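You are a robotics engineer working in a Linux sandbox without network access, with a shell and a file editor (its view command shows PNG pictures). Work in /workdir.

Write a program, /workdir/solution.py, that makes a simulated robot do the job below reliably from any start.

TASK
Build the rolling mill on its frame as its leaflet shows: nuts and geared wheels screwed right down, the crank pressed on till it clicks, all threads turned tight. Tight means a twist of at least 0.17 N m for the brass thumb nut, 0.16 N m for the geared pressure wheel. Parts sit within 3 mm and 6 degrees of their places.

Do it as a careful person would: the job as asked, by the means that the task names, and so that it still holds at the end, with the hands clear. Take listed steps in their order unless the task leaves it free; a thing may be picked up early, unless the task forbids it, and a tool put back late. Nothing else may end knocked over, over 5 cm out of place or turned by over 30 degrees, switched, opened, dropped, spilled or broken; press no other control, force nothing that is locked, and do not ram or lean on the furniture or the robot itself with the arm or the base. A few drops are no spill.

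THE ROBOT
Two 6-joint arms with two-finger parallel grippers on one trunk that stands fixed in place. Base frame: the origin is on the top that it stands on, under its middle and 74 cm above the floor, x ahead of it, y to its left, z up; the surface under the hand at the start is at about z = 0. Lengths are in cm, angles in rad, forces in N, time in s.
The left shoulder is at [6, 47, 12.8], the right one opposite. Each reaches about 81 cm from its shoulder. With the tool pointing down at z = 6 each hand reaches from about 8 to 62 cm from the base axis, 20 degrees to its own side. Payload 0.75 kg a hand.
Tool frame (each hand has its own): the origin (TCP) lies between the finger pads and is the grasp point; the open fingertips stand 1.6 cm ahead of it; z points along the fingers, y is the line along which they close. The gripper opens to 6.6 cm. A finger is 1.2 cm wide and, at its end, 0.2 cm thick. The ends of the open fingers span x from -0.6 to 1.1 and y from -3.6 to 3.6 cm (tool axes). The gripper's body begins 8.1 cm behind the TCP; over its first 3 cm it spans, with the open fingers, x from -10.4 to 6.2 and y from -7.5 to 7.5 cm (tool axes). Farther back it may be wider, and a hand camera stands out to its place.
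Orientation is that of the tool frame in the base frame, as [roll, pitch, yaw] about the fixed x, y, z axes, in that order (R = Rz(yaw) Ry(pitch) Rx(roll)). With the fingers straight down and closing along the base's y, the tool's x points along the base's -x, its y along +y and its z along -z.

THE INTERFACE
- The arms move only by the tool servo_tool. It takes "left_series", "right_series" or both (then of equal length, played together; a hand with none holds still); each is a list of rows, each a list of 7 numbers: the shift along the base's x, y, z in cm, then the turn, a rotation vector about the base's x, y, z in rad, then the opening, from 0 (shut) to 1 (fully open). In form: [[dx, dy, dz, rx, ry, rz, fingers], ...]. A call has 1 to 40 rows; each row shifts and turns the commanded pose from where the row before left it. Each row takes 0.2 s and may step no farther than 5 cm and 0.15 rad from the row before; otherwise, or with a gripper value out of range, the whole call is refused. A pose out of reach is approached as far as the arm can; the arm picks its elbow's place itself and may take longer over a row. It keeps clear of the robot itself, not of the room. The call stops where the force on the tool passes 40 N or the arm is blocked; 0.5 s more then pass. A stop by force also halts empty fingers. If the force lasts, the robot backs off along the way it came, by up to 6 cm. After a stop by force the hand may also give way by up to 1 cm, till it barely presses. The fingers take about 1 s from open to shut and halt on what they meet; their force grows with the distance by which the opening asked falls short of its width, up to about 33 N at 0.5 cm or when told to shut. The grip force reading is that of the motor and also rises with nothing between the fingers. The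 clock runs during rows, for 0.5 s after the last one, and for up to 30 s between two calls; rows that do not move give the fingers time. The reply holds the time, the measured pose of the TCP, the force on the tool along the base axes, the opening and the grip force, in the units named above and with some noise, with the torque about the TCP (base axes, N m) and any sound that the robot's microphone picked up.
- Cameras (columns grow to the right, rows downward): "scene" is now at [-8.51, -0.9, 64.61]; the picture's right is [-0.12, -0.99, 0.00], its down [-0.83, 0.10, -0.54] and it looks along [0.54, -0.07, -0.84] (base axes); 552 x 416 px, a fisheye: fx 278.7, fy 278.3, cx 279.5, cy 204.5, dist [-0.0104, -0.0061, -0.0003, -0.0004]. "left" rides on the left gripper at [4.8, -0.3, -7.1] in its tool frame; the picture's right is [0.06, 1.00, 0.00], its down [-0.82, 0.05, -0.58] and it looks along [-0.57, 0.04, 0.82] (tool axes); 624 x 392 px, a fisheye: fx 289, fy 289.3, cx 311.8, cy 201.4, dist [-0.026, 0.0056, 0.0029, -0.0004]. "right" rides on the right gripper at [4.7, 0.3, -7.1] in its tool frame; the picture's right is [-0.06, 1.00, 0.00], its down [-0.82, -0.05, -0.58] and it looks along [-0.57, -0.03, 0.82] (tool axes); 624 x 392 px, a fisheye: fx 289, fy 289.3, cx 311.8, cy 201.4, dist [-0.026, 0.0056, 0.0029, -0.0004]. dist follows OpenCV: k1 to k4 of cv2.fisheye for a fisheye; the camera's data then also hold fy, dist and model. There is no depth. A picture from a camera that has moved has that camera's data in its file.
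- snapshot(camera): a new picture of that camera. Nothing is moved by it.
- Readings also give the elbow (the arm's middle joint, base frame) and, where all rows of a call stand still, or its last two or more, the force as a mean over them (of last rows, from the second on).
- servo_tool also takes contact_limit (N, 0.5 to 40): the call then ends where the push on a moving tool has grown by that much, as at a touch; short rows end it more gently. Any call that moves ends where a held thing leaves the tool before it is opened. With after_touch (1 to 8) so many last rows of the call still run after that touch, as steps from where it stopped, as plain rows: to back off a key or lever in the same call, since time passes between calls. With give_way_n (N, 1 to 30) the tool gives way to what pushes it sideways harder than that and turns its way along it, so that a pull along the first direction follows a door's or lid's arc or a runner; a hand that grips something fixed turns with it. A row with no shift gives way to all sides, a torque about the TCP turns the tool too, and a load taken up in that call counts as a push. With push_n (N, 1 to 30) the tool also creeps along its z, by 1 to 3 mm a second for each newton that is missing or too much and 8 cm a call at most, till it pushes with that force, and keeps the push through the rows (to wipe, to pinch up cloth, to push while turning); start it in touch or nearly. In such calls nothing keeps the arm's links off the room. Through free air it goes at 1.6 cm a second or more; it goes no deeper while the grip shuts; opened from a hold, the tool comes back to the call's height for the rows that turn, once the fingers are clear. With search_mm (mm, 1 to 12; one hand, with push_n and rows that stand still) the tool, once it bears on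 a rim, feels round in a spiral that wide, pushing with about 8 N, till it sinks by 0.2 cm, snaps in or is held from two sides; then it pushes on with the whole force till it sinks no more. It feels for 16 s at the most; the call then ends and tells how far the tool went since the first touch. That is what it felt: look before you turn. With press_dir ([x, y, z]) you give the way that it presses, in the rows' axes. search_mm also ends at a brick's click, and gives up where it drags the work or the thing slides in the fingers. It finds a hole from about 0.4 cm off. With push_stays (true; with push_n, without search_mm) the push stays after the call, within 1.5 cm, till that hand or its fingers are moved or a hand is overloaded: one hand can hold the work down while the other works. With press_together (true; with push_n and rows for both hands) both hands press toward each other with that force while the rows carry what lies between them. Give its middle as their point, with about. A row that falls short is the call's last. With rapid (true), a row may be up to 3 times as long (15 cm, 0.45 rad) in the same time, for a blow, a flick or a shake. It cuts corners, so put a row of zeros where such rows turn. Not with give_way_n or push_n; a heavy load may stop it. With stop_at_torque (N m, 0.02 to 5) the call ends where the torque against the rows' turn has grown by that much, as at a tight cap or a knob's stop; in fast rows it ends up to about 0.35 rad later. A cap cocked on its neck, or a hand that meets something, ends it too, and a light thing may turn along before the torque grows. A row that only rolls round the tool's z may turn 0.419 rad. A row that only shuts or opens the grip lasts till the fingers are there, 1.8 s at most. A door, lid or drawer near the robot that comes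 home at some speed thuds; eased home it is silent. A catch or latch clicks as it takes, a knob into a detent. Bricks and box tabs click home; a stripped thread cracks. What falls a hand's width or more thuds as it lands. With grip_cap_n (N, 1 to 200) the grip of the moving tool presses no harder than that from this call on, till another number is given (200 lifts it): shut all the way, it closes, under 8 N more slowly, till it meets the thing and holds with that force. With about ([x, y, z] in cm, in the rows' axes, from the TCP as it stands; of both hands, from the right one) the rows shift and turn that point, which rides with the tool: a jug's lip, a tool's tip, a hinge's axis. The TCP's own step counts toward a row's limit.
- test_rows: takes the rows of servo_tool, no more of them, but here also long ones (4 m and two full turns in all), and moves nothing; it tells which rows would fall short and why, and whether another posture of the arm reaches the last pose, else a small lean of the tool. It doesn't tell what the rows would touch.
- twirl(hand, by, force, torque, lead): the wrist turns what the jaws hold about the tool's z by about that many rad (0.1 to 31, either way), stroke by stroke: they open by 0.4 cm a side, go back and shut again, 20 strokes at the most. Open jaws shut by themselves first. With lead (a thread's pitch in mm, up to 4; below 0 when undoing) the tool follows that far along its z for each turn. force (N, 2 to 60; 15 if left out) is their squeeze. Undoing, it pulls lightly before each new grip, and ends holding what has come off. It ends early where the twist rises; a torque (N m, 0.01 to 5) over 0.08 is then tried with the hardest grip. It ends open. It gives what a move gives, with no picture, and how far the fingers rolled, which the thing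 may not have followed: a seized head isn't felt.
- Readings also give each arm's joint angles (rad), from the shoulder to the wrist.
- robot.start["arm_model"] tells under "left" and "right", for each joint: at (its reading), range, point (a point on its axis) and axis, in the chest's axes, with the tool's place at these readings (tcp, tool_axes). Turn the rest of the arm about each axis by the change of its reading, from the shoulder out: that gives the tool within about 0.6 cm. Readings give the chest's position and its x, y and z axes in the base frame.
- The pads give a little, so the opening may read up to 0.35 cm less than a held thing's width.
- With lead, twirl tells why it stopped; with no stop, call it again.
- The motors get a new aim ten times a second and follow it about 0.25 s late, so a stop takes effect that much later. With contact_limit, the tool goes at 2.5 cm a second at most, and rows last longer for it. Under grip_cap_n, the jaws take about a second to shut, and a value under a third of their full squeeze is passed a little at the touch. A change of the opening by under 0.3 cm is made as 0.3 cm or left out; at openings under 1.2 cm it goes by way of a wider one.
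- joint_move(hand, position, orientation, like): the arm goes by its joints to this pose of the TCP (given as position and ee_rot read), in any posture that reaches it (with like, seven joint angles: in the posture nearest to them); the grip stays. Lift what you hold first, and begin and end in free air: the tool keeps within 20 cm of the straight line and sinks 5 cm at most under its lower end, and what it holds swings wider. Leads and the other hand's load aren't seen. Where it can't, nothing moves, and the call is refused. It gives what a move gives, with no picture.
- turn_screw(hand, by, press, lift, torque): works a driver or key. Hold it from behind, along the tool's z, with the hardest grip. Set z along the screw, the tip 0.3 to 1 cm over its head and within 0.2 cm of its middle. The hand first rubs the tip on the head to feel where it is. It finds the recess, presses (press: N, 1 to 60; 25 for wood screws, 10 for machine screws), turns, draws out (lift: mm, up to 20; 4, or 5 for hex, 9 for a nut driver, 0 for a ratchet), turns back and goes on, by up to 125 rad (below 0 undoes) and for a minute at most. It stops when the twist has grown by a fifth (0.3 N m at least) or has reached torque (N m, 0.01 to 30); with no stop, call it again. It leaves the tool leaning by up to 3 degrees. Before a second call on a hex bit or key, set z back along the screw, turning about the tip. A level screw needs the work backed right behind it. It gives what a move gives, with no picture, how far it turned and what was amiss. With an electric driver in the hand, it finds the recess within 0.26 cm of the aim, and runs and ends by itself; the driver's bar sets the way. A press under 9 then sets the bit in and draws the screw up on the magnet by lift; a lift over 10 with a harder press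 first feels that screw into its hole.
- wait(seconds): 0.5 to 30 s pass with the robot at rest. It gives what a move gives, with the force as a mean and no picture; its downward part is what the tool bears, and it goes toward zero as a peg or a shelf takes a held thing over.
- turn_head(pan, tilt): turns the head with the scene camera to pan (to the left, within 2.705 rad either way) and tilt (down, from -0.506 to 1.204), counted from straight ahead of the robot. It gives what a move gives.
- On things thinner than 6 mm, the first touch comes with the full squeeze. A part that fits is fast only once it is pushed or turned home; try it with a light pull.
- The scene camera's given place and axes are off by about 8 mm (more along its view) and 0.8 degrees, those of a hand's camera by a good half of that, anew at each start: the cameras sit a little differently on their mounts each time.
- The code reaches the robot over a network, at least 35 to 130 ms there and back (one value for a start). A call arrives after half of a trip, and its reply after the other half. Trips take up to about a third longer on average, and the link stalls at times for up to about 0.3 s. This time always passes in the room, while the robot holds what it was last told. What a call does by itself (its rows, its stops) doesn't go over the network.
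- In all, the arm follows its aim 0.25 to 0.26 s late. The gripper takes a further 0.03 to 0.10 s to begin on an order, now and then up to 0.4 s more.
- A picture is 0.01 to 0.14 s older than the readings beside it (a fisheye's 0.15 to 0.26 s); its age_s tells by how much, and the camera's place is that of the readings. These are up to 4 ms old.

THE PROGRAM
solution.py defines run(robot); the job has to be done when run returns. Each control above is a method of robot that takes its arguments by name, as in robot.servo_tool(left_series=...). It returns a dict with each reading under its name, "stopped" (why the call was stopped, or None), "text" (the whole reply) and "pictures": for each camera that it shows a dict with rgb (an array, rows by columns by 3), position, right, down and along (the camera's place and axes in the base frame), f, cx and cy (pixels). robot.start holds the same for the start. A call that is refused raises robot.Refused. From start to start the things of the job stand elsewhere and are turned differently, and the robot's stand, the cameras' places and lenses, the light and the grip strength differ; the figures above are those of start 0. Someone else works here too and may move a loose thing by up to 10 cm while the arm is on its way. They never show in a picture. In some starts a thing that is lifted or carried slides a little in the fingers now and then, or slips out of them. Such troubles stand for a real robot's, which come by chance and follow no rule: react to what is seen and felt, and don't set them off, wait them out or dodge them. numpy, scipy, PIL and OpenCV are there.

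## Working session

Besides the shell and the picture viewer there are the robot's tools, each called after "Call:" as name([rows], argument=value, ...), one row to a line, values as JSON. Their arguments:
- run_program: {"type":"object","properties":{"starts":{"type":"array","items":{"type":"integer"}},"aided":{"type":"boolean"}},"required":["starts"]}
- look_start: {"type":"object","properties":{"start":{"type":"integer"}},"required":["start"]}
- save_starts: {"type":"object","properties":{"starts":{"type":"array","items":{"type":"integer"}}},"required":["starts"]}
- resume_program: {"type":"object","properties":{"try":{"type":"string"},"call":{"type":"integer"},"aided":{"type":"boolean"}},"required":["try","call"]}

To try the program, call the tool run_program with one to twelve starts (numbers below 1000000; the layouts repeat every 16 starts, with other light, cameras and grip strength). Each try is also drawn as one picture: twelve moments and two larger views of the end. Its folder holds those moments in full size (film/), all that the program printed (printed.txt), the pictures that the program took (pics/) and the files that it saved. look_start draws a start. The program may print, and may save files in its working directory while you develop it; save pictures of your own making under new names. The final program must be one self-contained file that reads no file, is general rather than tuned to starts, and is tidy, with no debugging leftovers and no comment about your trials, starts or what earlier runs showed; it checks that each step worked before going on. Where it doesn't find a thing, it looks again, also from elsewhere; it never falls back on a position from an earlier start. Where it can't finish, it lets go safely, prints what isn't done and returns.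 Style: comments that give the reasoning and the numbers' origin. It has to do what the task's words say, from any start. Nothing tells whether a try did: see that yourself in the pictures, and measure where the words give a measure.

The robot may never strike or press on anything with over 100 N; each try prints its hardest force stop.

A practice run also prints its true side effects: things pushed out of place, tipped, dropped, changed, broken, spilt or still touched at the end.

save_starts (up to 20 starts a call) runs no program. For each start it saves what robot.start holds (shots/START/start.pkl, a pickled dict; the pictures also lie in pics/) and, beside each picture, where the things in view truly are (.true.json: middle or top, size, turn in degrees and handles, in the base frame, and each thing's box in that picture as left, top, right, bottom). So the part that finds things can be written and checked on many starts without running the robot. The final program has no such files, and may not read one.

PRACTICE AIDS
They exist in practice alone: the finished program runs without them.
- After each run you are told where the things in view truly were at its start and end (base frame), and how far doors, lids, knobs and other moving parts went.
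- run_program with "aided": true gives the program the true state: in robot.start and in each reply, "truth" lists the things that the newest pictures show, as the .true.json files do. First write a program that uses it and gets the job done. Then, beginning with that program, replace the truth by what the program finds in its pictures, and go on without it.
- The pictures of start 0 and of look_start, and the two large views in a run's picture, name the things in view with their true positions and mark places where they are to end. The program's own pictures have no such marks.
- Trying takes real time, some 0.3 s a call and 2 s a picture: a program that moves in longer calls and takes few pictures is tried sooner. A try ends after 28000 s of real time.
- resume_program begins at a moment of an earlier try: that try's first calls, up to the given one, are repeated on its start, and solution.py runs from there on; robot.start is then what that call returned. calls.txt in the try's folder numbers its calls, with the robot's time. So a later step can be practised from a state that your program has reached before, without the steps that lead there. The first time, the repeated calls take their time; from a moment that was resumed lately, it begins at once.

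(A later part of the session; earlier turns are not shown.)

```bash
cd /workdir/dev; cat src/h_job.py
```

```text
from g_hand import *  # DEV
# ------------------------------------------------------------------------------------------------
# The job: the leaflet's steps in their order.
# ------------------------------------------------------------------------------------------------
DRIVE_AXIS, TOP_AXIS, SHOE_TOP, BRIDGE_BASE, BRIDGE_TOP = 8.47, 12.13, 14.45, 15.0, 16.2
SIDES = (("gear side", 1), ("crank side", -1))


def block_seats(kind, z, drop):
    return [Seat(f"{side} {kind}", kind, shift(0, s * HOUSING_Y, z), PILLAR_TOP - z, drop) for side, s in SIDES]


SEATS = [
    *block_seats("saddle", SEAT, 1.8),
    Seat("drive roll", "drive roll", shift(z=DRIVE_AXIS), PILLAR_TOP + 1.9 - DRIVE_AXIS),
    *block_seats("spacer", 8.45, 1.2),
    Seat("top roll", "top roll", shift(z=TOP_AXIS), PILLAR_TOP + 1.9 - TOP_AXIS),
    *block_seats("shoe", 12.09, 1.2),
    Seat("gear guard", "guard", shift(0, PIN_Y - 1.2, PLATE_TOP), PIN_TOP - PLATE_TOP, berth=(0, 2.5, 3)),
    Seat("feed guide", "guide", shift(POST_X, 0, PLATE_TOP), POST_TOP - PLATE_TOP, berth=(0, 0, 6)),
    Seat("bridge", "bridge", shift(z=BRIDGE_BASE), STUD_TOP - BRIDGE_BASE, berth=(0, 0, 1.5)),
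    *(Seat(f"{side} nut", "nut", shift(-s * STUD_X, s * HOUSING_Y, BRIDGE_TOP), STUD_TOP - BRIDGE_TOP, 0.6) for side, s in SIDES),
    *(Seat(f"{side} wheel", "wheel", shift(0, s * HOUSING_Y, SHOE_TOP), BRIDGE_TOP - SHOE_TOP, 1.3) for side, s in SIDES),
    Seat("tee handle", "tee", shift(z=BRIDGE_TOP), 3.6, berth=(0, 0, 2)),
    Seat("crank", "crank", shift(0, -5.4, DRIVE_AXIS) @ ALONG_Y @ turn(EZ, -90), 1.95, berth=(0, 0, 2)),
]

STROKE = 5.8    # rad: what the hand's last joint can turn, less a margin
# The twist (N m) that counts as tight, over that of a freely running thread.  The task asks for 0.17;
# the joint's friction grows by a third of its load, and the reading scatters by 0.03.
TIGHT = 0.31


class Job(Handler):
    # ---- putting a part in its place ----

    def offer(self, arm, seat):
        """Holds a part just off its seat, lined up by sight; gives the pose that it is to take."""
        thing, room = arm.held, self.room(arm.held)
        X = self.seat_effort(arm, room, seat, thing.grasp)[1]
        self.carry(arm, X @ pose(seat.berth + seat.entry * EZ))
        for _ in range(3):
            askew = thing.kind in THREADED and (lean_of(thing.hold) > 6 or norm(apply(thing.hold, thing.grasp.point)[:2]) > 0.35)
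            if askew or self.seat_effort(arm, room, seat, thing.grasp.as_held(thing.hold), 0.35)[0] == math.inf:
                raise Trouble(f"the {thing.kind} has shifted too far in the fingers")
            self.steer(arm, X @ shift(z=seat.entry + 0.6))
            self.look(arm)
            off = untwist(inv(X @ shift(z=seat.entry + 0.6)) @ thing.X)
            log("offer", off * DEG)  # DEV
            if norm(off[:2]) < 0.25 and norm(off[3:]) < 0.12:
                break
        return X

    def enter(self, arm, X, entry):
        """Dabs the part on to its place till it sinks in, each time a little farther off the middle.

        The arm pushes with about 25 N for each cm that it falls short, and 10 N can pivot a tall
        part in the fingers, so a dab goes down in two halves."""
        for k in range(18):
            aim = X @ shift(*0.011 * k * SCATTER[k, :2].clip(-1.5, 1.5), entry)
            for height in (0.4, 0.25):
                if norm((inv(aim) @ arm.held.X)[:2, 3]) > 0.06:
                    self.steer(arm, aim @ shift(z=height), 0.25)
            if (self.steer(arm, aim @ shift(z=-0.25), 0.25, free=False)[2] < 0.2 + 0.1 * (k % 3)
                    and self.steer(arm, aim @ shift(z=-0.55), 0.25, free=False)[2] < 0.28):
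                log("entered after", k + 1)  # DEV
                return
            self.steer(arm, aim @ shift(z=0.55), 0.25)
            self.look(arm)
        raise Trouble(f"the {arm.held.kind} does not go in")

    def slide_block(self, arm, seat, X):
        """Slides a block down between its pillars, keeping it outward so that it passes the barrel.

        It goes as far as there is room for the hand, and falls the rest of the way."""
        thing, heights = arm.held, np.arange(0, seat.entry, 0.1)
        postures = [arm.line(arm.eased(X @ shift(z=h) @ inv(thing.hold), X[:3, 3]), 99)[0] for h in heights]
        end = min(heights[np.argmax(arm.gaps(self.room(thing), postures, thing.grasp.loose) > 0.05)], seat.drop - 0.25)
        for outward in (0.15, 0.3, 0.45):
            aim = shift(0, math.copysign(outward, X[1, 3])) @ X
            self.steer(arm, aim @ shift(z=min(2.2, seat.entry - 0.6)), 0.5, free=False, contact_limit=14)
            if self.steer(arm, aim @ shift(z=end), 0.25, free=False, contact_limit=14)[2] + end < max(1.3, end + 0.2):
                break

    def lay_roll(self, arm, seat, X):
        """Lays a roll in its grooves, midway between them, or the next blocks would not pass it."""
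        for _ in range(4):
            self.steer(arm, X @ shift(z=2.2), 0.5, free=False)
            self.look(arm)
            self.enter(arm, X, 1.5)
            self.steer(arm, X @ shift(z=0.5), 0.2)
            if abs(self.steer(arm, X @ shift(z=-0.05), 0.2, free=False)[1]) < 0.09:
                break

    def set_on(self, arm, seat, X):
        """Lowers a part over its pins or its post."""
        for _ in range(3):
            if self.steer(arm, X @ shift(z=-0.2), 0.4, free=False, contact_limit=12)[2] < 0.55:
                break

    def start_thread(self, arm, seat, X):
        """Turns a nut or wheel on under a light push, and tries by a pull whether it has caught."""
        for _ in range(3):
            self.steer(arm, X @ shift(z=0.3), 0.25, free=False)
            roll = arm.roll
            arm.spin(STROKE / 2 - roll, 0.2)
            turned = arm.held.X
            if self.steer(arm, shift(z=0.9) @ turned, 0.3, free=False)[2] < -0.7:
                return
            arm.spin(roll - arm.roll, 0.2)
            self.steer(arm, X @ shift(z=seat.entry + 0.6), free=False)
            self.look(arm)
            self.enter(arm, X, seat.entry)
        raise Trouble(f"the {seat.name} does not catch its thread")

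    def press_crank(self, thing):
        """Pushes on the hub with a fingertip on either side of its bore; a grip slides before it clicks."""
        X, room = thing.X, self.room(thing)
        face, before = vec(0.15, 0, 2.0), X @ shift(z=2.5)
        turns = [(R @ turn(EY, lean), np.sign(lean)) for R in ALL_ROUND for lean in (-50, -40, -30, -20, 20, 30, 40, 50)]
        pushes = [Grasp("crank", (face - 0.5 * s * R[:3, 0], 0, 1.4, None), R, False) for R, s in turns]     # by the tips' corners
        ways = best({(arm, push): self.effort(arm, room, [X @ shift(z=0.5), before], push, push.width)
                     - (lean_of(X @ push.T) / 30) ** 2 + (lean_of(push.T) / 25) ** 2
                     for arm in self.arms for push in pushes}, 1)
        if not ways:
            raise Missing("no hand can push the crank on")
        (arm, push), = ways
        arm.opening, arm.clicked = push.width, False
        self.go(arm, arm.joints(arm.eased(before @ push.T, apply(before, push.point))))
        self.look(arm)
        self.glide(arm, X @ shift(z=1.2) @ push.T, 0.3)
        self.look(arm)
        self.glide(arm, X @ shift(z=0.1) @ push.T, 0.2, free=False)
        touch = arm.q
        # Friction and the give of the fingers take half of what is aimed at. It clicks at about 21 N.
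        for force in (12, 24, 34, 42, 48, 54, 60, 65, 70):
            reply = arm.press(touch, apply(X, face), -force * X[:3, 2])
            log("press", force, lean_of(push.T), untwist(inv(X) @ arm.tool() @ inv(push.T)) * DEG, reply[arm.side + "_force"], arm.width)  # DEV
            if arm.clicked or reply["stopped"] or norm(reply[arm.side + "_force"]) > 33 or norm((arm.tool() - arm.tool(touch))[:3, 3]) > 0.8:
                break
        self.glide(arm, X @ shift(z=3) @ push.T, 0.4)
        if not arm.clicked:
            raise Trouble("the crank has not clicked")

    # ---- screwing ----

    def tr(self, arm, X, kind, tag):  # DEV
        r = {}  # DEV
        log(tag, self.robot.t, apply(arm.tool(), TIP * EZ) - X[:3, 3], arm.roll, arm.width, arm.reply[arm.side + "_force"], arm.twist, [(t["centre"][2], t["yaw"], t["tilt"]) for t in r.get("truth", []) if kind in t["name"] and norm(apply(self.base, t["centre"])[:2] - X[:2, 3]) < 3])  # DEV

    def take_hold(self, thing, seat, roll, squeeze):
        """Lifts the open fingers off a nut or wheel, rolls the hand, and takes it round its rim again."""
        arm, grasp, tips = thing.arm, grasps(seat.kind)[0], seat.X[:3, 3] + (0.5 if seat.kind == "nut" else 4.9) * EZ

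        def posture(up, roll):
            T = arm.eased(pose(tips + (up + TIP) * EZ) @ DOWN, tips + up * EZ, ARM_LENGTH - 0.6)
            q = inverse(arm.side, inv(arm.base) @ T) - arm.zeros
            return np.append(q[:5], ROLL_SIGN[arm.side] * roll)

        arm.grip(grasp.wide)
        if norm(arm.tool()[:3, 3] - tips) > 4:
            self.go(arm, posture(3, roll))
            self.look(arm)
        arm.follow(arm.paced([posture(2.2, arm.roll)], 1))
        arm.spin(roll - arm.roll)
        arm.follow([posture(up, roll) for up in (1.4, 0.5, 0)])
        for _ in range(3):      # a stretched arm may stop up to a centimetre short
            if norm(apply(arm.tool(), TIP * EZ).clip((-9, -9, tips[2])) - tips) > 0.3:
                arm.follow([posture(0, roll)])
        arm.grip(0, grip_cap_n=squeeze)
        if arm.width < 0.7 * grasp.width:
            self.release(arm, grasp.wide, 3.5 * EZ)
            thing.lose()
            raise Trouble(f"the {seat.name} has come off its thread")

    def screw_down(self, thing, seat):
        """Runs a started nut or wheel down with a light grip, stroke by stroke, and turns it tight.

        A stop on torque may turn the part back a little, so the last turns are small plain steps.
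        The wheel's rim gives so long a lever that a light grip does for these too."""
        arm, (light, firm), idle = thing.arm, (14, 200) if seat.kind == "nut" else (9, 15), [0.06]
        for _ in range(16):     # a nut takes 6 turns, a wheel 4
            self.take_hold(thing, seat, -STROKE / 2, light)
            stopped = arm.spin(STROKE, stop_at_torque=0.08)["stopped"]
            self.tr(arm, seat.X, seat.kind, "spun")  # DEV
            if not stopped:
                idle.append(arm.twist)
                continue
            self.take_hold(thing, seat, -0.5, firm)
            for _ in range(16):
                arm.spin(0.05)
                self.tr(arm, seat.X, seat.kind, "tight")  # DEV
                if arm.twist - np.median(idle) > TIGHT:
                    return self.release(arm, thing.grasp.wide, 3.5 * EZ)
        self.release(arm, thing.grasp.wide, 3.5 * EZ)
        raise Missing(f"the {seat.name} does not come tight")

    # ---- the steps ----

    def sits(self, arm, thing, seat):
        """Looks whether a part has gone home: it must fit the pictures better there than on its way in."""
        X, others, views = min(seat.poses, key=lambda X: angle_between(X, thing.X)), self.placed(thing), []
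        arm.grip(FULL_OPENING)
        for bearing in (None, -70 * arm.sign, -10 * arm.sign):
            if bearing is None or self.aim(arm, thing.middle, bearing, 20, 22):
                views.append(self.look(arm))
            fits = [Fit(views, thing.shape, X @ shift(z=h), doubt(0.1, 0.1, 0.25, 1, 1, 4), others, reach=6)
                    for h in np.arange(0, seat.entry + 0.6, 0.55)]
            fit = max(fits, key=lambda f: f.quality * (1.15 if f is fits[0] else 1))
            distance, angle = seat.misfit(fit.X)
            log("sits", distance, angle, fit.count, *(f"{f.quality:.2f}" for f in fits))  # DEV
            if fit.quality > 0.7 * LEAST_QUALITY[thing.kind] and seat.has(fit.X) and (distance < 0.3 or seat.kind == "crank"):
                thing.X = X
                return True
        thing.X = fit.X
        if fit.quality < LEAST_QUALITY[thing.kind]:
            thing.lose()
        return False

    def fetch(self, seat):
        """Gets a part for a seat into a hand that can fit it, by way of the bench if need be.

        A part that is found in the seat already is left there."""
        things = [t for t in self.things if t.kind == seat.kind and not t.fitted]
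        for _ in range(7):
            for thing in things:
                if thing.X is None:
                    self.find_again(thing, [seat.X @ shift(z=h) for h in np.arange(0, seat.entry + 0.6, 0.8)])
                if seat.has(thing.X):
                    return thing
            plans = [(*plan, t) for t in things if (plan := self.plan(t, seat))]
            if not plans:
                raise Missing(f"no hand can get at the {seat.kind}")
            _, arm, grasp, relay, thing = min(plans, key=lambda p: p[0])
            log("fetch", seat.name, arm.side, "lean", lean_of(thing.X @ grasp.T), grasp.point, thing.X[:3, 3], "tilt", tilt_of(thing.X), "relay", relay is not None and (relay[:3, 3], tilt_of(relay)))  # DEV
            thing.failed.append((arm, grasp))
            taken = self.pick(arm, thing, grasp)
            thing.failed.pop()
            if taken and relay is None:
                return thing
            if taken:
                self.put(arm, relay)
        raise Trouble(f"the {seat.kind} could not be taken up")

    def fit(self, seat):
        """One try at a step of the leaflet."""
        self.free_hands(seat)
        thing = self.fetch(seat)
        arm = thing.arm
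        if arm.held:
            X, arm.clicked = self.offer(arm, seat), False
            self.enter(arm, X, seat.entry)
            {"saddle": self.slide_block, "spacer": self.slide_block, "shoe": self.slide_block,
             "drive roll": self.lay_roll, "top roll": self.lay_roll, "nut": self.start_thread,
             "wheel": self.start_thread}.get(seat.kind, self.set_on)(arm, seat, X)
            arm.held, thing.X = None, X
            if seat.kind not in THREADED:
                up = max(3.5, STUD_TOP + 2.5 - arm.tool()[2, 3]) * EZ
                self.release(arm, thing.grasp.loose, -5 * arm.tool()[:3, 2] if seat.kind == "crank" else up)
        if seat.kind in THREADED:
            self.screw_down(thing, seat)
        if not self.sits(arm, thing, seat):
            raise Trouble(f"the {seat.name} is not seen in its place")
        if seat.kind == "crank" and not arm.clicked:
            self.press_crank(thing)
        thing.fitted = True

    def free_hands(self, seat):
        """After a failed try, draws what a hand still holds back from the seat and lays it down."""
        for arm in self.arms:
            if arm.held:
                x, y, z = (inv(seat.X) @ arm.held.X)[:3, 3]
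                if math.hypot(x, y) < 2.5 and -1 < z < seat.entry + 1:
                    self.steer(arm, pose((seat.entry + 1.5 - z) * seat.X[:3, 2]) @ arm.held.X, free=False)
                self.set_aside(arm)

    def leave(self, seat):
        """Lays down whatever is still held, and takes the hands clear of the mill."""
        for action, argument in [(self.free_hands, seat)] + [(self.park, arm) for arm in self.arms]:
            try:
                action(argument)
            except Trouble as trouble:
                print(f"On leaving: {trouble}")


def persist(name, action, *arguments):
    """Does a step; after a slip or a miss, it begins that step again."""
    for _ in range(8):
        log("=====", name, _, action.__self__.robot.t, len(action.__self__.robot.calls) - 1); action.__self__.robot.mark(f"{name} {_ - 1}" if _ else name, action.__self__)  # DEV
        try:
            return action(*arguments)
        except Missing:
            raise
        except Trouble as trouble:
            print(f"{name}: {trouble}")
            log("TROUBLE", trouble)  # DEV
    raise Missing(f"eight tries at the {name} have failed")


def run(robot):
    job, to_do = None, list(SEATS)
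    try:
        job = Job(robot)
        persist("survey", job.survey)
        while to_do:
            persist(to_do[0].name, job.fit, to_do[0])
            to_do.pop(0)
        print("The mill is built.")
    except (Trouble, robot.Refused) as trouble:
        print(f"Stopped: {trouble}. Not done: {', '.join(seat.name for seat in to_do)}.")
    if job:
        job.leave((to_do or SEATS)[0])
```

```bash
cd /workdir/dev; cat src/e_arm.py; cat mk.py; cat devhead.py; cat ed.py
```

```text
from d_fit import *  # DEV
# ------------------------------------------------------------------------------------------------
# An arm.  All poses from here on are in the mill's axes.
# ------------------------------------------------------------------------------------------------
class Trouble(Exception):
    """A step did not work out; the text tells what was seen or felt."""


class Missing(Trouble):
    """A trouble that trying again would not mend."""


def box_points(x0, x1, y0, y1, z0, z1, gap=2.6):
    spans = (np.linspace(a, b, 1 + math.ceil((b - a) / gap)) for a, b in ((x0, x1), (y0, y1), (z0, z1)))
    return list(itertools.product(*spans))


# The hand behind its fingers, as the other hand's camera shows it: rail, camera, and the bracket
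# opposite.  The links are balls from the hand's motor to the wrist, the elbow and the shoulder.
HAND_BODY = np.array(box_points(-3, 2.8, -7.5, 7.5, -11, -8.1, 3) + box_points(4.2, 6.2, -1.1, 1.1, -9, -7)
                     + box_points(-10.4, -5.5, -2.3, 2.3, -14.5, -9.6))
LINK_RADIUS, HAND_CAMERA = 3.3, vec(4.75, 0, -7.1)

# How far a joint's command leads it while it moves against friction (rad): found by stepping the
# command to and fro.  A command anywhere between these two limits leaves the joint standing.
PLAY = vec(5.2, 5.0, 5.6, 1.3, 1.6, 4.8) / 1000
GIVE = vec(4, 3.9, 3.2, 10.9, 5.0, 20) / 1e5      # rad for each N cm
ARM_LENGTH = 59.9       # shoulder to wrist: 60.6 with a straight elbow, which is too poorly steered
JOINT_STEP, ROW_SHIFT, ROW_TURN = 0.2, 3.6, 0.125     # the most for a row, with room left for PLAY

# How far the readings may be from the truth: the arm's foot, its joints' zeros, the camera's seat.
BASE_DOUBT, MOUNT_DOUBT = (1.5, 1.5, 0.2, 0.3, 0.3, 2.0), (0.45, 0.45, 0.8, 0.3, 0.3, 0.3)
JOINT_DOUBT = (1.5, 0.7, 0.7, 3, 2, 2.5)
MODEL_DOUBT = doubt(0.06, 0.06, 0.06, 0.15, 0.15, 0.15)      # what all that leaves unexplained


def reading_pose(reply, side):
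    return pose(reply[side + "_position"], Rotation.from_euler("xyz", reply[side + "_ee_rot"]).as_matrix())


class Arm:
    """Moves one arm by its joints, and learns from its own pictures where it truly is.

    The robot takes steps of the tool's commanded pose, so each row is the step between the poses of
    two sets of commanded joint angles. `q` holds the angles as they are read, and `lead` how far
    the command is ahead of them, apart from the sag under gravity.
    """

    def __init__(self, robot, side):
        self.robot, self.side, self.sign = robot, side, 1 if side == "left" else -1
        self.base = self.told_base = np.eye(4)
        self.zeros, self.errors, self.sightings = np.zeros(6), np.zeros(18), {}
        self.mount = self.told_mount = inv(reading_pose(robot.start, side)) @ Camera(robot.start["pictures"][side]).T
        self.cover = self.prior = np.diag(np.concatenate([
            np.diag(doubt(*BASE_DOUBT)), np.radians(JOINT_DOUBT) ** 2, np.diag(doubt(*MOUNT_DOUBT))]))
        self.white = bench_colour(robot.start["pictures"][side]["rgb"])
        self.lead, self.load, self.opening, self.held, self.clicked = np.zeros(6), 0.0, FULL_OPENING, None, False
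        self.read(robot.start)

    def read(self, reply):
        self.reply, self.width = reply, reply[self.side + "_gripper_width"]
        self.clicked |= any(sound in str(reply.get("heard")) for sound in ("click", "snap"))
        # The position reads to 0.1 mm and the angles only to 1.5 mrad, so it refines them.
        q, T = np.delete(reply[self.side + "_joint angles"], 2), reading_pose(reply, self.side)
        J, off = jacobian(self.side, q, T), -untwist(inv(T) @ forward(self.side, q))
        self.q = q + J.T @ np.linalg.solve(J @ J.T + np.diag([25, 25, 25, 1, 1, 1]), off)
        if self.held:
            self.held.X = self.tool() @ self.held.hold
        return reply

    def tool(self, q=None):
        return self.base @ forward(self.side, (self.q if q is None else q) + self.zeros)

    def joints(self, T):
        """The readings at which the tool is truly at T; None if the arm can't work there."""
        q = inverse(self.side, inv(self.base) @ T)
        return q - self.zeros if q is not None and self.slack(q - self.zeros) > 0 else None

    @staticmethod
    def slack(q):
        """How far (rad) a posture is from the joints' stops and from a straight elbow or wrist."""
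        return min((q - JOINT_MIN).min() - 0.05, (JOINT_MAX - q).min() - 0.05, q[2] - 0.42, q[4] - 0.25, 2.1 - abs(q[3]))

    def eased(self, T, pivot, length=ARM_LENGTH):
        """The pose T, leant about a point just so far that the wrist is within the arm's length."""
        shoulder = apply(self.base, SHOULDER[self.side])
        for _ in range(3):
            wrist = apply(T, -HAND * EZ)
            axis = np.cross(wrist - pivot, unit(shoulder - wrist))
            excess = max(norm(wrist - shoulder) - length, 0)
            T = pose(pivot) @ turn(axis, min(math.degrees(excess / (norm(axis) + 1e-6)), 30)) @ pose(-pivot) @ T
        return T

    def raised(self, q, up, aside=(0, 0)):
        """The posture with the tool that much higher, and drawn in where the arm is too short for that."""
        T = shift(*aside, up) @ forward(self.side, q)
        wrist = apply(T, -HAND * EZ) - SHOULDER[self.side]
        length = max(norm(wrist - (*aside, up)), ARM_LENGTH - 1.4)
        inward = min(math.sqrt(max(length ** 2 - wrist[2] ** 2, 100)) / norm(wrist[:2]) - 1, 0)
        higher = inverse(self.side, shift(*wrist[:2] * inward) @ T)
        return q if higher is None else np.clip(higher, JOINT_MIN + 0.06, JOINT_MAX - 0.06)

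    def sag(self, q):
        """How far each joint hangs from its command."""
        links = link_poses(self.side, q)
        return sum(-weight * GIVE * jacobian(self.side, q, pose(links[j][:3, 3]))[2] * (np.arange(6) < j)
                   for j, weight in ((2, 3.3), (3, 5.3), (6, 4.4 + self.load)))

    def bear(self, load):
        """From now on the hand carries that many newtons, while its command stays where it is."""
        before, self.load = self.sag(self.q), load
        self.lead = self.lead + self.sag(self.q) - before

    def play(self, q):
        return PLAY + 0.32 * np.abs(self.sag(q))

    def gaps(self, room, postures, opening=None, load=None):
        """For each posture, the least gap to the room; `load` is a (shape, pose in the tool's axes)."""
        links = link_poses(self.side, np.atleast_2d(postures) + self.zeros)
        hand = [Fingers(self.width if opening is None else opening).hull(), HAND_BODY]
        if load:
            hand.append(apply(load[1], load[0].skin[::len(load[0].skin) // 70]))
        hand = np.vstack(hand)
        shoulder, elbow, wrist, tcp = (links[j][:, None, :3, 3] for j in (1, 2, 3, 6))
        chain = [a + (b - a) * np.array(shares)[:, None] for a, b, shares in (
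            (wrist, tcp, (0.15, 0.3)), (elbow, wrist, np.linspace(0, 1, 8)), (shoulder, elbow, (0.4, 0.6, 0.8)))]
        points = np.concatenate([hand @ links[6][:, :3, :3].transpose(0, 2, 1) + tcp] + chain, 1)
        radii = np.where(np.arange(points.shape[1]) < len(hand), 0, LINK_RADIUS)
        return room.gaps(apply(self.base, points), radii).min(1)

    def send(self, postures, leads, rest=0, **options):
        """One row for each posture, commanded with its lead, then `rest` rows that stand still."""
        commands = [q - self.sag(q) + lead for q, lead in zip([self.q, *postures], [self.lead, *leads])]
        poses, rows, fingers = forward(self.side, commands), [], float(np.clip(self.opening / FULL_OPENING, 0, 1))
        for A, B in zip(poses, poses[1:]):
            step = np.concatenate([B[:3, 3] - A[:3, 3], log_rot(B @ inv(A))])
            most = 0.415 if np.allclose(A[:3, 2:], B[:3, 2:]) else 0.148     # a pure roll may be longer
            n = max(1, math.ceil(norm(step[:3]) / 4.9), math.ceil(norm(step[3:]) / most))
            rows += [(step / n).tolist() + [fingers]] * n
        rows += [[0.0] * 6 + [fingers]] * rest
        for i in range(0, len(rows), 40):
            reply = self.read(self.robot.servo_tool(**{self.side + "_series": rows[i:i + 40]}, **options))
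            if reply["stopped"]:
                break
        # A stop puts the command back to about where the tool is.
        self.lead = np.zeros(6) if reply["stopped"] else commands[-1] + self.sag(self.q) - self.q
        thing = self.held
        if thing and ("left the tool" in str(reply["stopped"]) or self.width < 0.4 * thing.grasp.width):
            self.held = None
            self.bear(0)
            thing.lose()
            raise Trouble(f"the {thing.kind} slipped out of the fingers")
        return reply

    def follow(self, postures, free=True, **options):
        """Goes through postures with friction made up for, and comes to rest.

        A joint's command changes sides only when the joint has some way to go in the new direction."""
        play, mark, sides = self.play(postures[-1]), self.q, [np.zeros(6)]
        for q in postures:
            moves = (np.abs(q - mark) > 0.1 * play) | ((q - mark) * sides[-1] > 0)
            sides.append(np.where(moves, np.sign(q - mark), sides[-1]))
            mark = np.where(moves, q, mark)
        leads, steps = np.array(sides[1:]) * play, np.diff([self.q, *postures], axis=0)
        reply = self.send(postures, leads, 2, **options)
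        if free and not reply["stopped"]:
            # A joint that has just moved freely trails by its play; the rest of its error lies in
            # where the command is thought to be, and is put right by saying so.
            last = np.abs(np.where(np.cumprod(leads[::-1] == leads[-1], 0), steps[::-1], 0).sum(0))
            self.lead = np.where(last > 2 * play + 0.004, leads[-1], np.clip(self.lead, -play, play))
        return reply

    def press(self, q, point, force):
        """Aims at a posture, and beyond it by what the joints give under a force (N) at a point."""
        torques = force @ jacobian(self.side, q + self.zeros, inv(self.base) @ pose(point))[:3]
        lead = GIVE * torques + np.tanh(2 * GIVE * torques / self.play(q)) * self.play(q)
        return self.send(np.linspace(self.q, q, 6)[1:], np.linspace(self.lead, lead, 6)[1:], 2)

    def paced(self, corners, pace):
        """Postures along straight lines in joint space, one to a row: slow at corners and at full stretch."""
        postures = []
        for a, b in zip([self.q, *corners], corners):
            fine = np.linspace(a, b, 17)
            poses = forward(self.side, fine)
            rows = np.cumsum([0] + [
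                max(np.abs(b - a).max() / 16 / JOINT_STEP, norm(B[:3, 3] - A[:3, 3]) / ROW_SHIFT,
                    math.radians(angle_between(A, B)) / ROW_TURN) / (pace * np.clip((q[2] - 0.3) / 0.5, 0.3, 1))
                for q, A, B in zip(fine, poses, poses[1:])])
            done = np.cumsum([0.4] + [1] * math.ceil(rows[-1] - 1.1) + [0.5, 0.2])
            postures += [a + (b - a) * s for s in np.interp(done * rows[-1] / done[-1], rows, np.linspace(0, 1, 17))]
        return postures

    def line(self, T, step, start=None):
        """Postures that take the tool straight to T, `step` cm to a row."""
        A = self.tool(start)
        n = max(1, math.ceil(max(norm(T[:3, 3] - A[:3, 3]), angle_between(A, T) / 4) / step))
        postures = [inverse(self.side, inv(self.base) @ blend(A, T, (i + 1) / n)) for i in range(n)]
        if any(q is None or self.slack(q - self.zeros) < -0.12 for q in postures):
            raise Trouble(f"the {self.side} arm can't follow that line")
        return [q - self.zeros for q in postures]

    def nudge(self, T, pivot, step, least=1.0):
        """Postures for a short way to T, exact at the pivot and up to a degree off in their lean.

        A stiff joint that would have less than its play to go can't be placed that finely, so it
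        stays where it is and the joints beyond it make up for that."""
        q, free = self.line(T, 99)[-1], np.ones(6, bool)
        J = jacobian(self.side, q + self.zeros, inv(self.base) @ pose(pivot)) * vec(1, 1, 1, 2, 2, 2)[:, None]
        for j in (0, 1, 2):
            if abs(q[j] - self.q[j]) < least * self.play(q)[j] * (0.4 if j == 2 else 1):
                free[j], rows = False, np.arange(6) != (2 if j == 2 and not free[1] else 6)
                q[free] += np.linalg.lstsq(J[rows][:, free], J[rows, j] * (q[j] - self.q[j]), rcond=None)[0]
                q[j] = self.q[j]
        return np.linspace(self.q, q, 1 + len(self.line(T, step)))[1:]

    @property
    def roll(self):
        """The last joint's angle (rad), counted clockwise as seen along the fingers."""
        return ROLL_SIGN[self.side] * self.q[5]

    @property
    def twist(self):
        """The torque (N m) against a clockwise roll of the hand, with the joint's own friction."""
        return -np.dot(self.reply[self.side + "_wrist_torque"], forward(self.side, self.q)[:3, 2])

    def spin(self, angle, rate=0.4, **options):
        """Rolls the hand by an angle, `rate` rad to a row, while the other commands stay as they are."""
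        end = self.q + ROLL_SIGN[self.side] * angle * np.eye(6)[5]
        postures = np.linspace(self.q, end, 2 + int(abs(angle) / rate))[1:]
        return self.send(postures, [self.lead] * len(postures), **options)

    def grip(self, opening, **options):
        """Moves the fingers. The joints are slackened first, or the hand would creep on meanwhile."""
        self.send([self.q], [np.zeros(6)])
        self.opening = opening
        return self.send([self.q], [self.lead], **options)

    def picture(self):
        """A new picture, placed where the arm's model has the camera."""
        view = View(self.robot.snapshot(camera=self.side)["pictures"][self.side], self.white)
        view.screens, view.q = [(Fingers(self.width), inv(self.mount))], self.q
        return view.placed(self.tool() @ self.mount)

    def sensitivity(self, q):
        """How the camera's pose, in its own axes, depends on the 18 errors of the arm's model."""
        eye = self.tool(q) @ self.mount
        return np.hstack([adjoint(inv(eye)), jacobian(self.side, q + self.zeros, inv(self.base) @ eye), np.eye(6)])

    def calibrate(self):
        """Least squares for those errors over all sightings; those that disagree count for little."""
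        for _ in range(3):
            A, b = np.linalg.inv(self.prior), -np.linalg.solve(self.prior, self.errors)
            for q, eye, weight in self.sightings.values():
                H, told = (np.eye(18)[12:], self.mount) if q is None else (self.sensitivity(q), self.tool(q) @ self.mount)
                off = untwist(inv(told) @ eye)
                surprise = off @ np.linalg.solve(np.linalg.inv(weight) + H @ self.cover @ H.T, off)
                G = H.T @ weight / (1 + (surprise / 25) ** 2)
                A, b = A + G @ H, b + G @ off
            self.errors = self.errors + np.linalg.solve(A, b)
            self.base, self.zeros = twist(self.errors[:6]) @ self.told_base, self.errors[6:12]
            self.mount = self.told_mount @ twist(self.errors[12:])
        self.cover = np.linalg.inv(A)

    def place_by_frame(self, view, others):
        """The view, placed by the frame's edges in it, which also improves the model; else None."""
        self.base = twist(self.errors[:6]) @ self.told_base
        view = view.placed(self.tool(view.q) @ self.mount)
        frame, X, H = SHAPES["frame"], np.eye(4), self.sensitivity(view.q)
        if view.shows(frame.skin[::25]).mean() < 0.15:
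            return None
        cover = 2 * (H @ self.cover @ H.T + MODEL_DOUBT)
        far = norm(view.T[:3, 3] - frame.middle)
        pixels = view.f[0] * math.sqrt(np.trace(cover[:3, :3]) / far ** 2 + np.trace(cover[3:, 3:]))
        if pixels > 6:
            X = seek([(view, view.open_pixels(others))], "frame", X, cover, view.T)[0]
        fit = Fit([view], frame, X, cover, others, view.T, reach=9)
        log("frame", self.side, "px", pixels, "edges", fit.edges, "n", fit.count, "moved", untwist(shift(z=-10) @ fit.X @ shift(z=10)) * DEG)  # DEV
        if fit.edges < 0.3 or fit.count < 60:
            return None
        # One sighting is kept for each neighbourhood of postures, since those err together.
        self.sightings[tuple(np.round(view.q / 0.25))] = (view.q, *fit.camera_alone(view.T, MODEL_DOUBT))
        self.calibrate()
        view = view.placed(inv(fit.X) @ view.T)
        self.base = view.T @ inv(self.tool(view.q) @ self.mount) @ self.base     # exact for moves from here
        return view

    def place_by_fingers(self, views):
        """Finds the camera's seat on the hand: the open fingers are what stays dark in all views."""
        light = np.sort([view.rgb for view in views], 0)[-4:-1].mean(0)
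        view = View({**self.robot.start["pictures"][self.side], "rgb": light.astype(np.uint8)}, self.white)
        view.T, fingers = self.mount, Fingers(self.width)
        p, t, _ = fingers.seen_edges(None)
        dark = (light.mean(2) < 0.42 * self.white.mean()).astype(np.uint8)
        away = cv2.distanceTransform(dark, cv2.DIST_L2, 3) + cv2.distanceTransform(1 - dark, cv2.DIST_L2, 3)
        shifts = box_points(-1.3, 1.3, -1.3, 1.3, -2.2, 2.2, 0.17) @ view.T[:3, :3].T
        best = shifts[np.minimum(sample(away, view.project(p + shifts[:, None])), 10).mean(1).argmin()]
        fit = Fit([view], fingers, pose(best), doubt(*MOUNT_DOUBT), about=view.T)
        log("fingers", self.side, fit.edges, untwist(inv(view.T) @ fit.X @ view.T) * DEG)  # DEV
        if fit.edges < 0.5:
            raise Trouble(f"the {self.side} camera does not show its own fingers")
        self.sightings["fingers"] = (None, *fit.camera_alone(view.T, doubt(0.02, 0.02, 0.03, 0.1, 0.1, 0.2)))
        self.calibrate()
        for view in views:
            view.screens = [(fingers, inv(self.mount))]


# mk.py FIRST LAST [run start mark]
import sys,pickle,base64,glob
from build import build
a=sys.argv[1:];state=None
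if len(a)>2:
    d=pickle.load(open(glob.glob(f'/workdir/runs/{int(a[2]):03d}_*start{a[3]}/rec.pkl')[0],'rb'));m=d['marks'][a[4]];print('resume at call',m[0]);state=base64.b64encode(pickle.dumps(m)).decode()
open('/tmp/cfg.py','w').write(f"FIRST, LAST, STATE = {a[0]}, {a[1]}, {state!r}\n")
build(['rec.py','/tmp/cfg.py','x_job.py'])
import pickle, sys
np.set_printoptions(precision=2, suppress=True, linewidth=200)
LOG = []
def log(*a):
    LOG.append(" ".join(f"{x:.2f}" if isinstance(x, (float, np.floating)) else str(x) for x in a))
    if ECHO: print(LOG[-1])
ECHO = False
DEG = np.array([1, 1, 1, 57.3, 57.3, 57.3])
SEEN, LOST = [], []
def sub(f,*pairs):
    p='/workdir/dev/src/'+f+'.py' if '.' not in f else f;s=open(p).read()
    for a,b in zip(pairs[::2],pairs[1::2]):
        assert s.count(a)==1,(s.count(a),a);s=s.replace(a,b)
    open(p,'w').write(s)
def between(f,a,b,new):
    p='/workdir/dev/src/'+f+'.py';s=open(p).read();i=s.index(a);j=s.index(b,i) if b else len(s)
    open(p,'w').write(s[:i]+new+s[j:])
```

```bash
cd /workdir/dev; cat src/d_fit.py
```

```text
from c_models import *  # DEV
# ------------------------------------------------------------------------------------------------
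# Seeing: a coarse search by outline and colour, then a fit of the shape's edges to the picture.
# ------------------------------------------------------------------------------------------------
# The range of each paint in log brightness, log red/green and log green/blue, all taken against the
# colour of the mill's mat in the same camera, which cancels exposure and colour cast (9: no limit).
PAINTS = {
    "black": ((-9, -0.7), (-0.15, 0.03), (-0.19, 0.05)),
    "blue": ((-9, 0.15), (-9, -0.17), (-9, -0.3)),
    "brass": ((-0.9, 9), (-0.04, 0.28), (0.18, 9)),
    "yellow": ((-1.0, 9), (0.03, 0.27), (0.5, 9)),
    "bronze": ((-1.0, 0.3), (0.16, 0.55), (0.17, 0.75)),
    "red": ((-1.2, 9), (0.45, 9), (-0.22, 0.2)),
    "steel": ((-0.8, 9), (-0.12, 0.02), (-0.19, -0.05)),
    "white": ((-0.45, 9), (-0.11, -0.02), (-0.17, -0.03)),
    "wood": ((-0.8, 9), (0.04, 0.2), (0.07, 0.3)),
}
PAINT_BLUR = (0.3, 0.045, 0.07)    # how fast the likeness fades outside those ranges
PAINT_INDEX = {name: i for i, name in enumerate(PAINTS)}
DIRECTIONS = 8                     # edge directions told apart in the search


def bench_colour(rgb):
    """A first guess at the mat's colour: a little warmer than the picture's lighter pixels."""
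    p = rgb[::4, ::4].reshape(-1, 3).astype(float)
    p = p[p.min(1) > 0.3 * np.percentile(p.min(1), 90)]
    lo, hi = np.percentile(p.sum(1), [40, 90])
    return p[(p.sum(1) >= lo) & (p.sum(1) <= hi)].mean(0) * (1.05, 1, 0.96)


def sample(image, uv):
    uv = np.asarray(uv, np.float32)
    return cv2.remap(image, uv[..., 0], uv[..., 1], cv2.INTER_LINEAR, borderMode=cv2.BORDER_REPLICATE)


class View(Camera):
    """A picture made ready for matching. `screens` are (shape, pose in the camera's axes) in the way."""

    def __init__(self, picture, white):
        super().__init__(picture)
        self.soft = cv2.GaussianBlur(self.rgb.astype(np.float32), (0, 0), 0.6)
        self.white, self.screens, self.maps = white, [], {}

    def placed(self, T):
        other = copy.copy(self)
        other.T = T
        return other

    def inside(self, uv):
        """Which pixels lie in the picture and in the lens's image circle."""
        return ((uv > 3).all(-1) & (uv < (self.w - 4, self.h - 4)).all(-1)
                & (np.linalg.norm(uv - self.c, axis=-1) < 0.49 * self.w))

    def shows(self, pts, others=()):
        seen = self.inside(self.project(pts))
        screens = [(shape, self.T @ X) for shape, X in self.screens]
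        if seen.any():
            seen[seen] = ~hidden_by([*screens, *others], pts[seen], self.T[:3, 3])
        return seen

    def open_pixels(self, others=(), within=100):
        """A quarter-size mask of the pixels that look past the fingers and `others` to the bench."""
        uv = np.dstack(np.meshgrid(np.arange(2, self.w + 2, 4), np.arange(2, self.h + 2, 4)))
        rays = self.rays(uv.reshape(-1, 2)) @ self.T[:3, :3].T
        far = np.minimum((self.T[2, 3] - 1.3) / np.maximum(-rays[:, 2], 1e-3), within)
        return self.shows(self.T[:3, 3] + rays * far[:, None], others).reshape(uv.shape[:2])

    def paint_maps(self):
        """For each paint, how like it each pixel is (0 to 255)."""
        if "paint" not in self.maps:
            c = np.log(self.soft / self.white.astype(np.float32) + np.float32(0.04))
            traits = (c.max(2), c[..., 0] - c[..., 1], c[..., 1] - c[..., 2])
            self.maps["paint"] = np.array([
                255 * np.exp(-0.5 * sum(((x - np.clip(x, *span)) / blur) ** 2
                                        for x, span, blur in zip(traits, spans, PAINT_BLUR)))
                for spans in PAINTS.values()]).astype(np.uint8)
            for name in ("brass", "bronze", "steel", "white"):      # glare hides a bright paint's hue
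                layer = self.maps["paint"][PAINT_INDEX[name]]
                layer[(self.soft[..., 0] > 245) & (traits[0] > 0.2) & (layer < 180)] = 180
        return self.maps["paint"]

    def edge_maps(self, slack):
        """For each direction, how clearly an edge of it passes within `slack` pixels (0 to 255)."""
        if slack not in self.maps:
            gx, gy = (cv2.Sobel(self.soft, cv2.CV_32F, a, 1 - a) / 8 for a in (1, 0))
            xx, xy, yy = (gx * gx).sum(2), (gx * gy).sum(2), (gy * gy).sum(2)
            power = xx + yy + 1e-6
            clear = power / (power + (2.5 + 0.03 * self.soft.mean(2)) ** 2)
            disc = cv2.getStructuringElement(cv2.MORPH_ELLIPSE, (2 * slack + 1, 2 * slack + 1))
            maps = []
            for a in np.arange(DIRECTIONS) * math.pi / DIRECTIONS:
                c, s = math.cos(a), math.sin(a)
                m = 255 * clear * ((xx * s * s - 2 * xy * c * s + yy * c * c) / power) ** 5
                maps.append(cv2.GaussianBlur(cv2.dilate(m, disc), (0, 0), 0.3 + 0.5 * slack))
            self.maps[slack] = np.array(maps).astype(np.uint8)
        return self.maps[slack]

    def detail_maps(self):
        """Where each paint shows. The bench may pass for a pale one, but it has no edges."""
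        if "detail" not in self.maps:
            edges = np.minimum(cv2.blur(np.sort(self.edge_maps(2), 0)[-4], (7, 7)) / np.float32(90) + 0.15, 1)
            self.maps["detail"] = np.array([cv2.blur(m, (7, 7)) * (1 if name in ("yellow", "blue") else edges)
                                            for name, m in zip(PAINTS, self.paint_maps())], np.uint8)
        return self.maps["detail"]

    def look_up(self, maps, layer, uv):
        return maps[layer, np.clip(uv[..., 1] + 0.5, 0, self.h - 1).astype(int),
                    np.clip(uv[..., 0] + 0.5, 0, self.w - 1).astype(int)] / np.float32(255)


def direction_index(d):
    return np.round(np.arctan2(d[..., 1], d[..., 0]) * (DIRECTIONS / math.pi)).astype(int) % DIRECTIONS


@functools.lru_cache(maxsize=None)
def template(kind, bearing, rise, close):
    """A fixed number of edge and face points of a kind, as seen from a direction (in 15 deg steps)."""
    shape, a, b = SHAPES[kind], math.radians(15 * bearing), math.radians(15 * rise + 7.5)
    eye = shape.middle + (shape.radius + (12 if close else 35)) * vec(
        math.cos(a) * math.cos(b), math.sin(a) * math.cos(b), math.sin(b))
    p, t, outline = shape.seen_edges(eye)
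    # Points are drawn by the length that their edge has in the picture; creases show less surely.
    share = np.cumsum(np.linalg.norm(np.cross(t, unit(eye - shape.middle)), axis=1) * np.where(outline, 1, 0.4))
    i = np.searchsorted(share, spread(0, share[-1], share[-1] / 64))
    skin, paint = shape.seen_skin(eye)
    j = spread(0, len(skin), len(skin) / 32).astype(int)
    return np.vstack([p[i], p[i] + 0.05 * t[i], skin[j]]).astype(np.float32), [PAINT_INDEX[n] for n in paint[j]]


def match(view, kind, poses, slack, mask):
    """For many poses of a kind: how well each matches the picture (0 to 1) and how much of it shows."""
    C = (inv(view.T) @ poses).astype(np.float32)
    eye = -np.einsum("mji,mj->mi", C[:, :3, :3], C[:, :3, 3]) - SHAPES[kind].middle
    far = np.linalg.norm(eye, axis=1)
    keys = np.column_stack([np.round(np.degrees(np.arctan2(eye[:, 1], eye[:, 0])) / 15) % 24,
                            np.degrees(np.arcsin(0.999 * eye[:, 2] / far)) // 15, far < 22]).astype(int)
    _, first, which = np.unique(keys @ (1, 48, 24), return_index=True, return_inverse=True)
    points, paints = (np.array(a)[which] for a in zip(*(template(kind, *k) for k in keys[first].tolist())))
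    uv = view.to_pixels(points @ C[:, :3, :3].transpose(0, 2, 1) + C[:, None, :3, 3])
    cell = np.clip(uv / 4, 0, (mask.shape[1] - 1, mask.shape[0] - 1)).astype(int)
    seen = mask[cell[..., 1], cell[..., 0]]
    edge = view.look_up(view.edge_maps(slack), direction_index(uv[:, 64:128] - uv[:, :64]), uv[:, :64])
    paint = view.look_up(view.paint_maps(), paints, uv[:, 128:])
    edge = (edge * seen[:, :64]).sum(1) / (seen[:, :64].sum(1) + 1)
    paint = (paint * seen[:, 128:]).sum(1) / (seen[:, 128:].sum(1) + 1)
    return edge * (0.15 + 0.85 * paint), seen.mean(1)


def edge_pixels(view, X, p, t):
    """Where edge points of a shape at X fall in the picture, and the edge's normal there."""
    uv = view.project(apply(X, p))
    along = view.project(apply(X, p + 0.01 * t)) - uv
    along /= np.linalg.norm(along, axis=1, keepdims=True) + 1e-12
    return uv, np.column_stack([-along[:, 1], along[:, 0]])


def steps_across(view, uv, normal, reach):
    """The three strongest colour steps on a line across each edge point: offsets (px), strengths."""
    s = np.arange(-reach - 1.5, reach + 1.6, 0.5)
    line = uv[:, None] + s[None, :, None] * normal[:, None]
    along = np.column_stack([normal[:, 1], -normal[:, 0]])[:, None]
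    left, middle, right = (sample(view.soft, line + k * along) for k in (-1.2, 0, 1.2))
    colour = (left + middle + right) / 3
    slope = np.linalg.norm(colour[:, 4:] + colour[:, 3:-1] - colour[:, 1:-3] - colour[:, :-4], axis=2) / 3
    askew = np.linalg.norm(left - right, axis=2)[:, 3:-3] / 2.4
    a, b, c = slope[:, :-2], slope[:, 1:-1], slope[:, 2:]
    offset = s[3:-3] + 0.25 * (a - c) / np.minimum(a - 2 * b + c, -1e-6)
    # A step counts by its size against the grain, which grows with brightness, and only where it
    # runs along the edge.
    grain = 2.0 + 0.025 * colour[:, 3:-3].mean(2)
    strength = np.where((b > a) & (b >= c), b * b / (b * b + grain ** 2 + 6 * askew ** 2), 0)
    best = np.argsort(-strength, axis=1)[:, :3]
    strength = np.take_along_axis(strength, best, 1)
    return np.where(strength > 0, np.take_along_axis(offset, best, 1), 99), strength


def visible_edges(view, shape, X, others):
    """The edge points that show in a view, thinned out to about one in 2.5 pixels."""
    p, t, outline = shape.seen_edges(apply(inv(X), view.T[:3, 3]))
    uv, normal = edge_pixels(view, X, p, t)
    i = np.unique((uv // 2.5).astype(int) @ (8, 80000) + direction_index(normal), return_index=True)[1]
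    i = i[view.shows(apply(X, p[i]), others)]
    return p[i], t[i], outline[i]


class Fit:
    """A shape's pose X, fitted to its edges in some views, starting from a guess.

    `cover` is the guess's covariance in the axes of `about`, and `reach` how many pixels it may be
    off. `edges` is the share of the outline that was found, and `cover` then that of the result.
    """

    def __init__(self, views, shape, X, cover, others=(), about=None, reach=6):
        self.shape, self.views, self.others = shape, views, others
        self.about = about = pose(apply(X, shape.middle)) if about is None else about
        prior = np.linalg.inv(cover)
        back, guess = inv(about), X
        for width in [w for w in (14, 9, 6, 4, 2.5, 1.6) if w <= reach * 0.7] + [1.0, 0.8]:
            seen = [(view, *visible_edges(view, shape, X, others)) for view in views]
            lines = [self._scan(view, X, p, t, outline, 2 * width + 1) for view, p, t, outline in seen if len(p) > 3]
            for _ in range(4):
                H, g, found, self.count = np.zeros((6, 6)), np.zeros(6), 0.0, 0.0
                for view, p, trust, uv0, normal, offsets, strengths in lines:
                    pw = apply(X, p)
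                    uv = view.project(pw + 1e-3 * np.vstack([0 * EX, about[:3, :3].T])[:, None])
                    G = ((uv[1:] - uv[0]) * normal).sum(2).T / 1e-3
                    J = np.hstack([G, np.cross(apply(back, pw), G)])
                    left = offsets - ((uv[0] - uv0) * normal).sum(1, keepdims=True)
                    w = strengths / (1 + (left / width) ** 2) ** 2
                    r, w = left[np.arange(len(p)), w.argmax(1)], w.max(1) * trust
                    found, self.count = found + w.sum(), self.count + trust.sum()
                    w = w / max(width, 1.2) ** 2    # neighbouring points err together
                    H, g = H + J.T @ (J * w[:, None]), g + J.T @ (w * r)
                step = np.linalg.solve(H + prior, g - prior @ untwist(back @ X @ inv(guess) @ about))
                X = about @ twist(1.2 * step) @ back @ X
        self.X, self.cover, self.edges = X, np.linalg.inv(H + prior), found / (self.count + 5)
        self.guess, self.information, self.moved = guess, H, untwist(back @ X @ inv(guess) @ about)

    def camera_alone(self, eye, floor):
        """For a fit about the eye: where the picture alone puts it in the shape's axes, and the weight."""
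        information = self.information + np.linalg.inv(doubt(5, 5, 5, 10, 10, 10))
        moved = np.linalg.solve(information, np.linalg.solve(self.cover, self.moved))
        return inv(self.guess) @ eye @ inv(twist(moved)), np.linalg.inv(2 * np.linalg.inv(information) + floor)

    @staticmethod
    def _scan(view, X, p, t, outline, reach):
        uv, normal = edge_pixels(view, X, p, t)
        return (view, p, np.where(outline, 1.0, 0.5), uv, normal, *steps_across(view, uv, normal, reach))

    def colour(self):
        """The share of the shape's visible faces that have its paint."""
        found, count = 0.0, 1.0
        for view in self.views:
            p, paint = self.shape.seen_skin(apply(inv(self.X), view.T[:3, 3]))
            p = apply(self.X, p)
            seen = view.shows(p, self.others)
            layers = np.array([PAINT_INDEX[name] for name in paint[seen]], int)
            found += view.look_up(view.paint_maps(), layers, view.project(p[seen])).sum()
            count += seen.sum()
        return found / count

    @property
    def quality(self):
        return self.edges * (0.15 + 0.85 * self.colour)

    @property
    def evidence(self):
        """For choosing among poses of one thing: a pose that shows few edges finds them too easily."""
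        return self.quality * math.sqrt(self.count)


SCATTER = np.random.default_rng(0).normal(size=(1500, 6))
SCATTER[0] = 0


def match_all(views, kind, poses, slack):
    """How well poses match in (view, mask) pairs; a view counts by how much it shows."""
    scores, shown = np.array([match(view, kind, poses, slack, mask) for view, mask in views]).transpose(1, 0, 2)
    return (scores * shown ** 2).sum(0) / ((shown ** 2).sum(0) + 0.15) if len(views) > 1 else scores[0]


def seek(views, kind, X, cover, about, slack=3):
    """The best matching poses among many drawn round a guess, narrowed down in three rounds."""
    steps, root = np.zeros((1, 6)), np.linalg.cholesky(cover)
    for scale, count, reach in ((1.3, 1500, slack + 1), (0.35, 600, slack), (0.12, 300, 1)):
        steps = np.resize(steps, (count, 6)) + scale * SCATTER[:count]
        twists, poses = steps @ root.T, np.tile(np.eye(4), (count, 1, 1))
        poses[:, :3, 3], poses[:, :3, :3] = twists[:, :3], Rotation.from_rotvec(twists[:, 3:]).as_matrix()
        poses = about @ poses @ inv(about) @ X
        best = np.argsort(0.002 * (steps ** 2).sum(1) - match_all(views, kind, poses, reach))[:15]
        steps = steps[best]
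    return poses[best]


def upright_poses(spots, yaws, rest):
    """Every spot with every yaw, for a thing that rests there in the pose `rest`."""
    poses = np.tile(np.array([turn(EZ, yaw) @ rest for yaw in yaws]), (len(spots), 1, 1))
    poses[:, :3, 3] += np.repeat(spots, len(yaws), 0)
    return poses


def grid(x0, x1, y0, y1, step, z=0.0):
    return np.array(np.meshgrid(spread(x0, x1, step), spread(y0, y1, step), z)).reshape(3, -1).T


def best_apart(poses, scores, count, apart):
    """The best poses, no two of them nearer than `apart`."""
    scores, chosen = scores.copy(), []
    while len(chosen) < count and len(scores) and scores.max() > 0:
        i = int(scores.argmax())
        chosen.append((poses[i], float(scores[i])))
        scores[np.linalg.norm(poses[:, :3, 3] - poses[i, :3, 3], axis=1) < apart] = 0
    return chosen


def find_frame(view):
    """The frame in a picture of the whole bench: the one large blue thing. None if it isn't seen."""
    spots = grid(5, 65, -45, 45, 1.0)
    blue = cv2.blur(view.paint_maps()[PAINT_INDEX["blue"]], (25, 25))[None]
    spots = spots[view.look_up(blue, 0, view.project(spots + 3 * EZ)) > 0.4]
    if not len(spots):
        return None
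    poses = upright_poses(spots, range(0, 360, 6), np.eye(4))
    score, shown = match(view, "frame", poses, 2, view.open_pixels())
    fits = [Fit([view], SHAPES["frame"], X, doubt(2, 2, 1, 1, 1, 8)) for X, _ in best_apart(poses, score * shown, 3, 1.5)]
    fit = max(fits, key=lambda f: f.quality)
    return fit if fit.edges > 0.32 else None


def set_white(views):
    """Gives the views of one camera the mat's true colour, taken all round the frame."""
    spots = grid(-14, 16, -25, 25, 2)
    seen = [(view, spots[view.shows(spots, [(SHAPES["frame"], np.eye(4))])]) for view in views]
    white = np.median(np.vstack([sample(view.soft, view.project(p)[None])[0] for view, p in seen if len(p)]), 0)
    for view in views:
        view.white, view.maps = white, {}
    return white


def nearest_views(views, point, count):
    """Of (view, mask) pairs, the nearest that show a point with some room round it."""
    chosen = []
    for view, mask in sorted(views, key=lambda pair: norm(pair[0].T[:3, 3] - point)):
        cell = np.clip(view.project(point + 1.5 * np.vstack([np.eye(3), -np.eye(3)])) / 4, 0, vec(*mask.shape[::-1]) - 1)
        if mask[cell[:, 1].astype(int), cell[:, 0].astype(int)].mean() > 0.6:
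            chosen.append((view, mask))
    return chosen[:count]


def search(views, kind, rest, spots, tries):
    """Likely poses, best first, of a kind that lies as in `rest`, at any turn, on one of the spots.

    `views` are (view, mask) pairs. Spots are picked where the kind's bulkiest piece shows in its
    paint from all sides, and the whole shape is then matched round each of them."""
    core = SHAPES[kind].core
    middle = apply(rest @ core.T, (core.lo + core.hi) / 2)
    rest, points = shift(*-middle[:2]) @ rest, spots + middle[2] * EZ
    total, count = np.zeros(len(spots)), np.zeros(len(spots))
    for view, mask in views:
        uv = view.project(points)
        cell = np.clip(uv / 4, 0, vec(*mask.shape[::-1]) - 1).astype(int)
        weight = mask[cell[:, 1], cell[:, 0]] * (40 / np.linalg.norm(points - view.T[:3, 3], axis=1).clip(25)) ** 3
        total += weight * view.look_up(view.detail_maps(), PAINT_INDEX[core.paint], uv)
        count += weight
    period, found = TURN_PERIOD.get(kind, 360) if tilt_of(rest) < 1 else 360, []
    large = SHAPES[kind].radius > 5
    for X, _ in best_apart(upright_poses(spots, [0], np.eye(4)), total / (count + 0.3), tries, 3.0):
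        near, (x, y, z), yaw = nearest_views(views, X[:3, 3] + middle[2] * EZ, 4), X[:3, 3], 0
        for span, step, yaws, slack in ((2.1 if large else 1.5, 0.6, np.arange(0, period, 12 if large else 15), 3), (0.5, 0.2, (-8, -4, 0, 4, 8), 1)):
            if near:
                yaws = yaw + np.array(yaws if period > 1 else [0])
                local = grid(x - span, x + span, y - span, y + span, step, z)
                poses = upright_poses(local, yaws, rest)
                scores = match_all(near[:3 if slack > 1 else 4], kind, poses, slack)
                best = int(scores.argmax())
                (x, y, z), yaw = local[best // len(yaws)], yaws[best % len(yaws)]
        if near:
            found.append((float(scores[best]), poses[best], near))
    found.sort(key=lambda f: -f[0])
    return [f for i, f in enumerate(found)
            if not any(norm(f[1][:3, 3] - g[1][:3, 3]) < 1 and angle_between(f[1], g[1]) < 20 for g in found[:i])]
```

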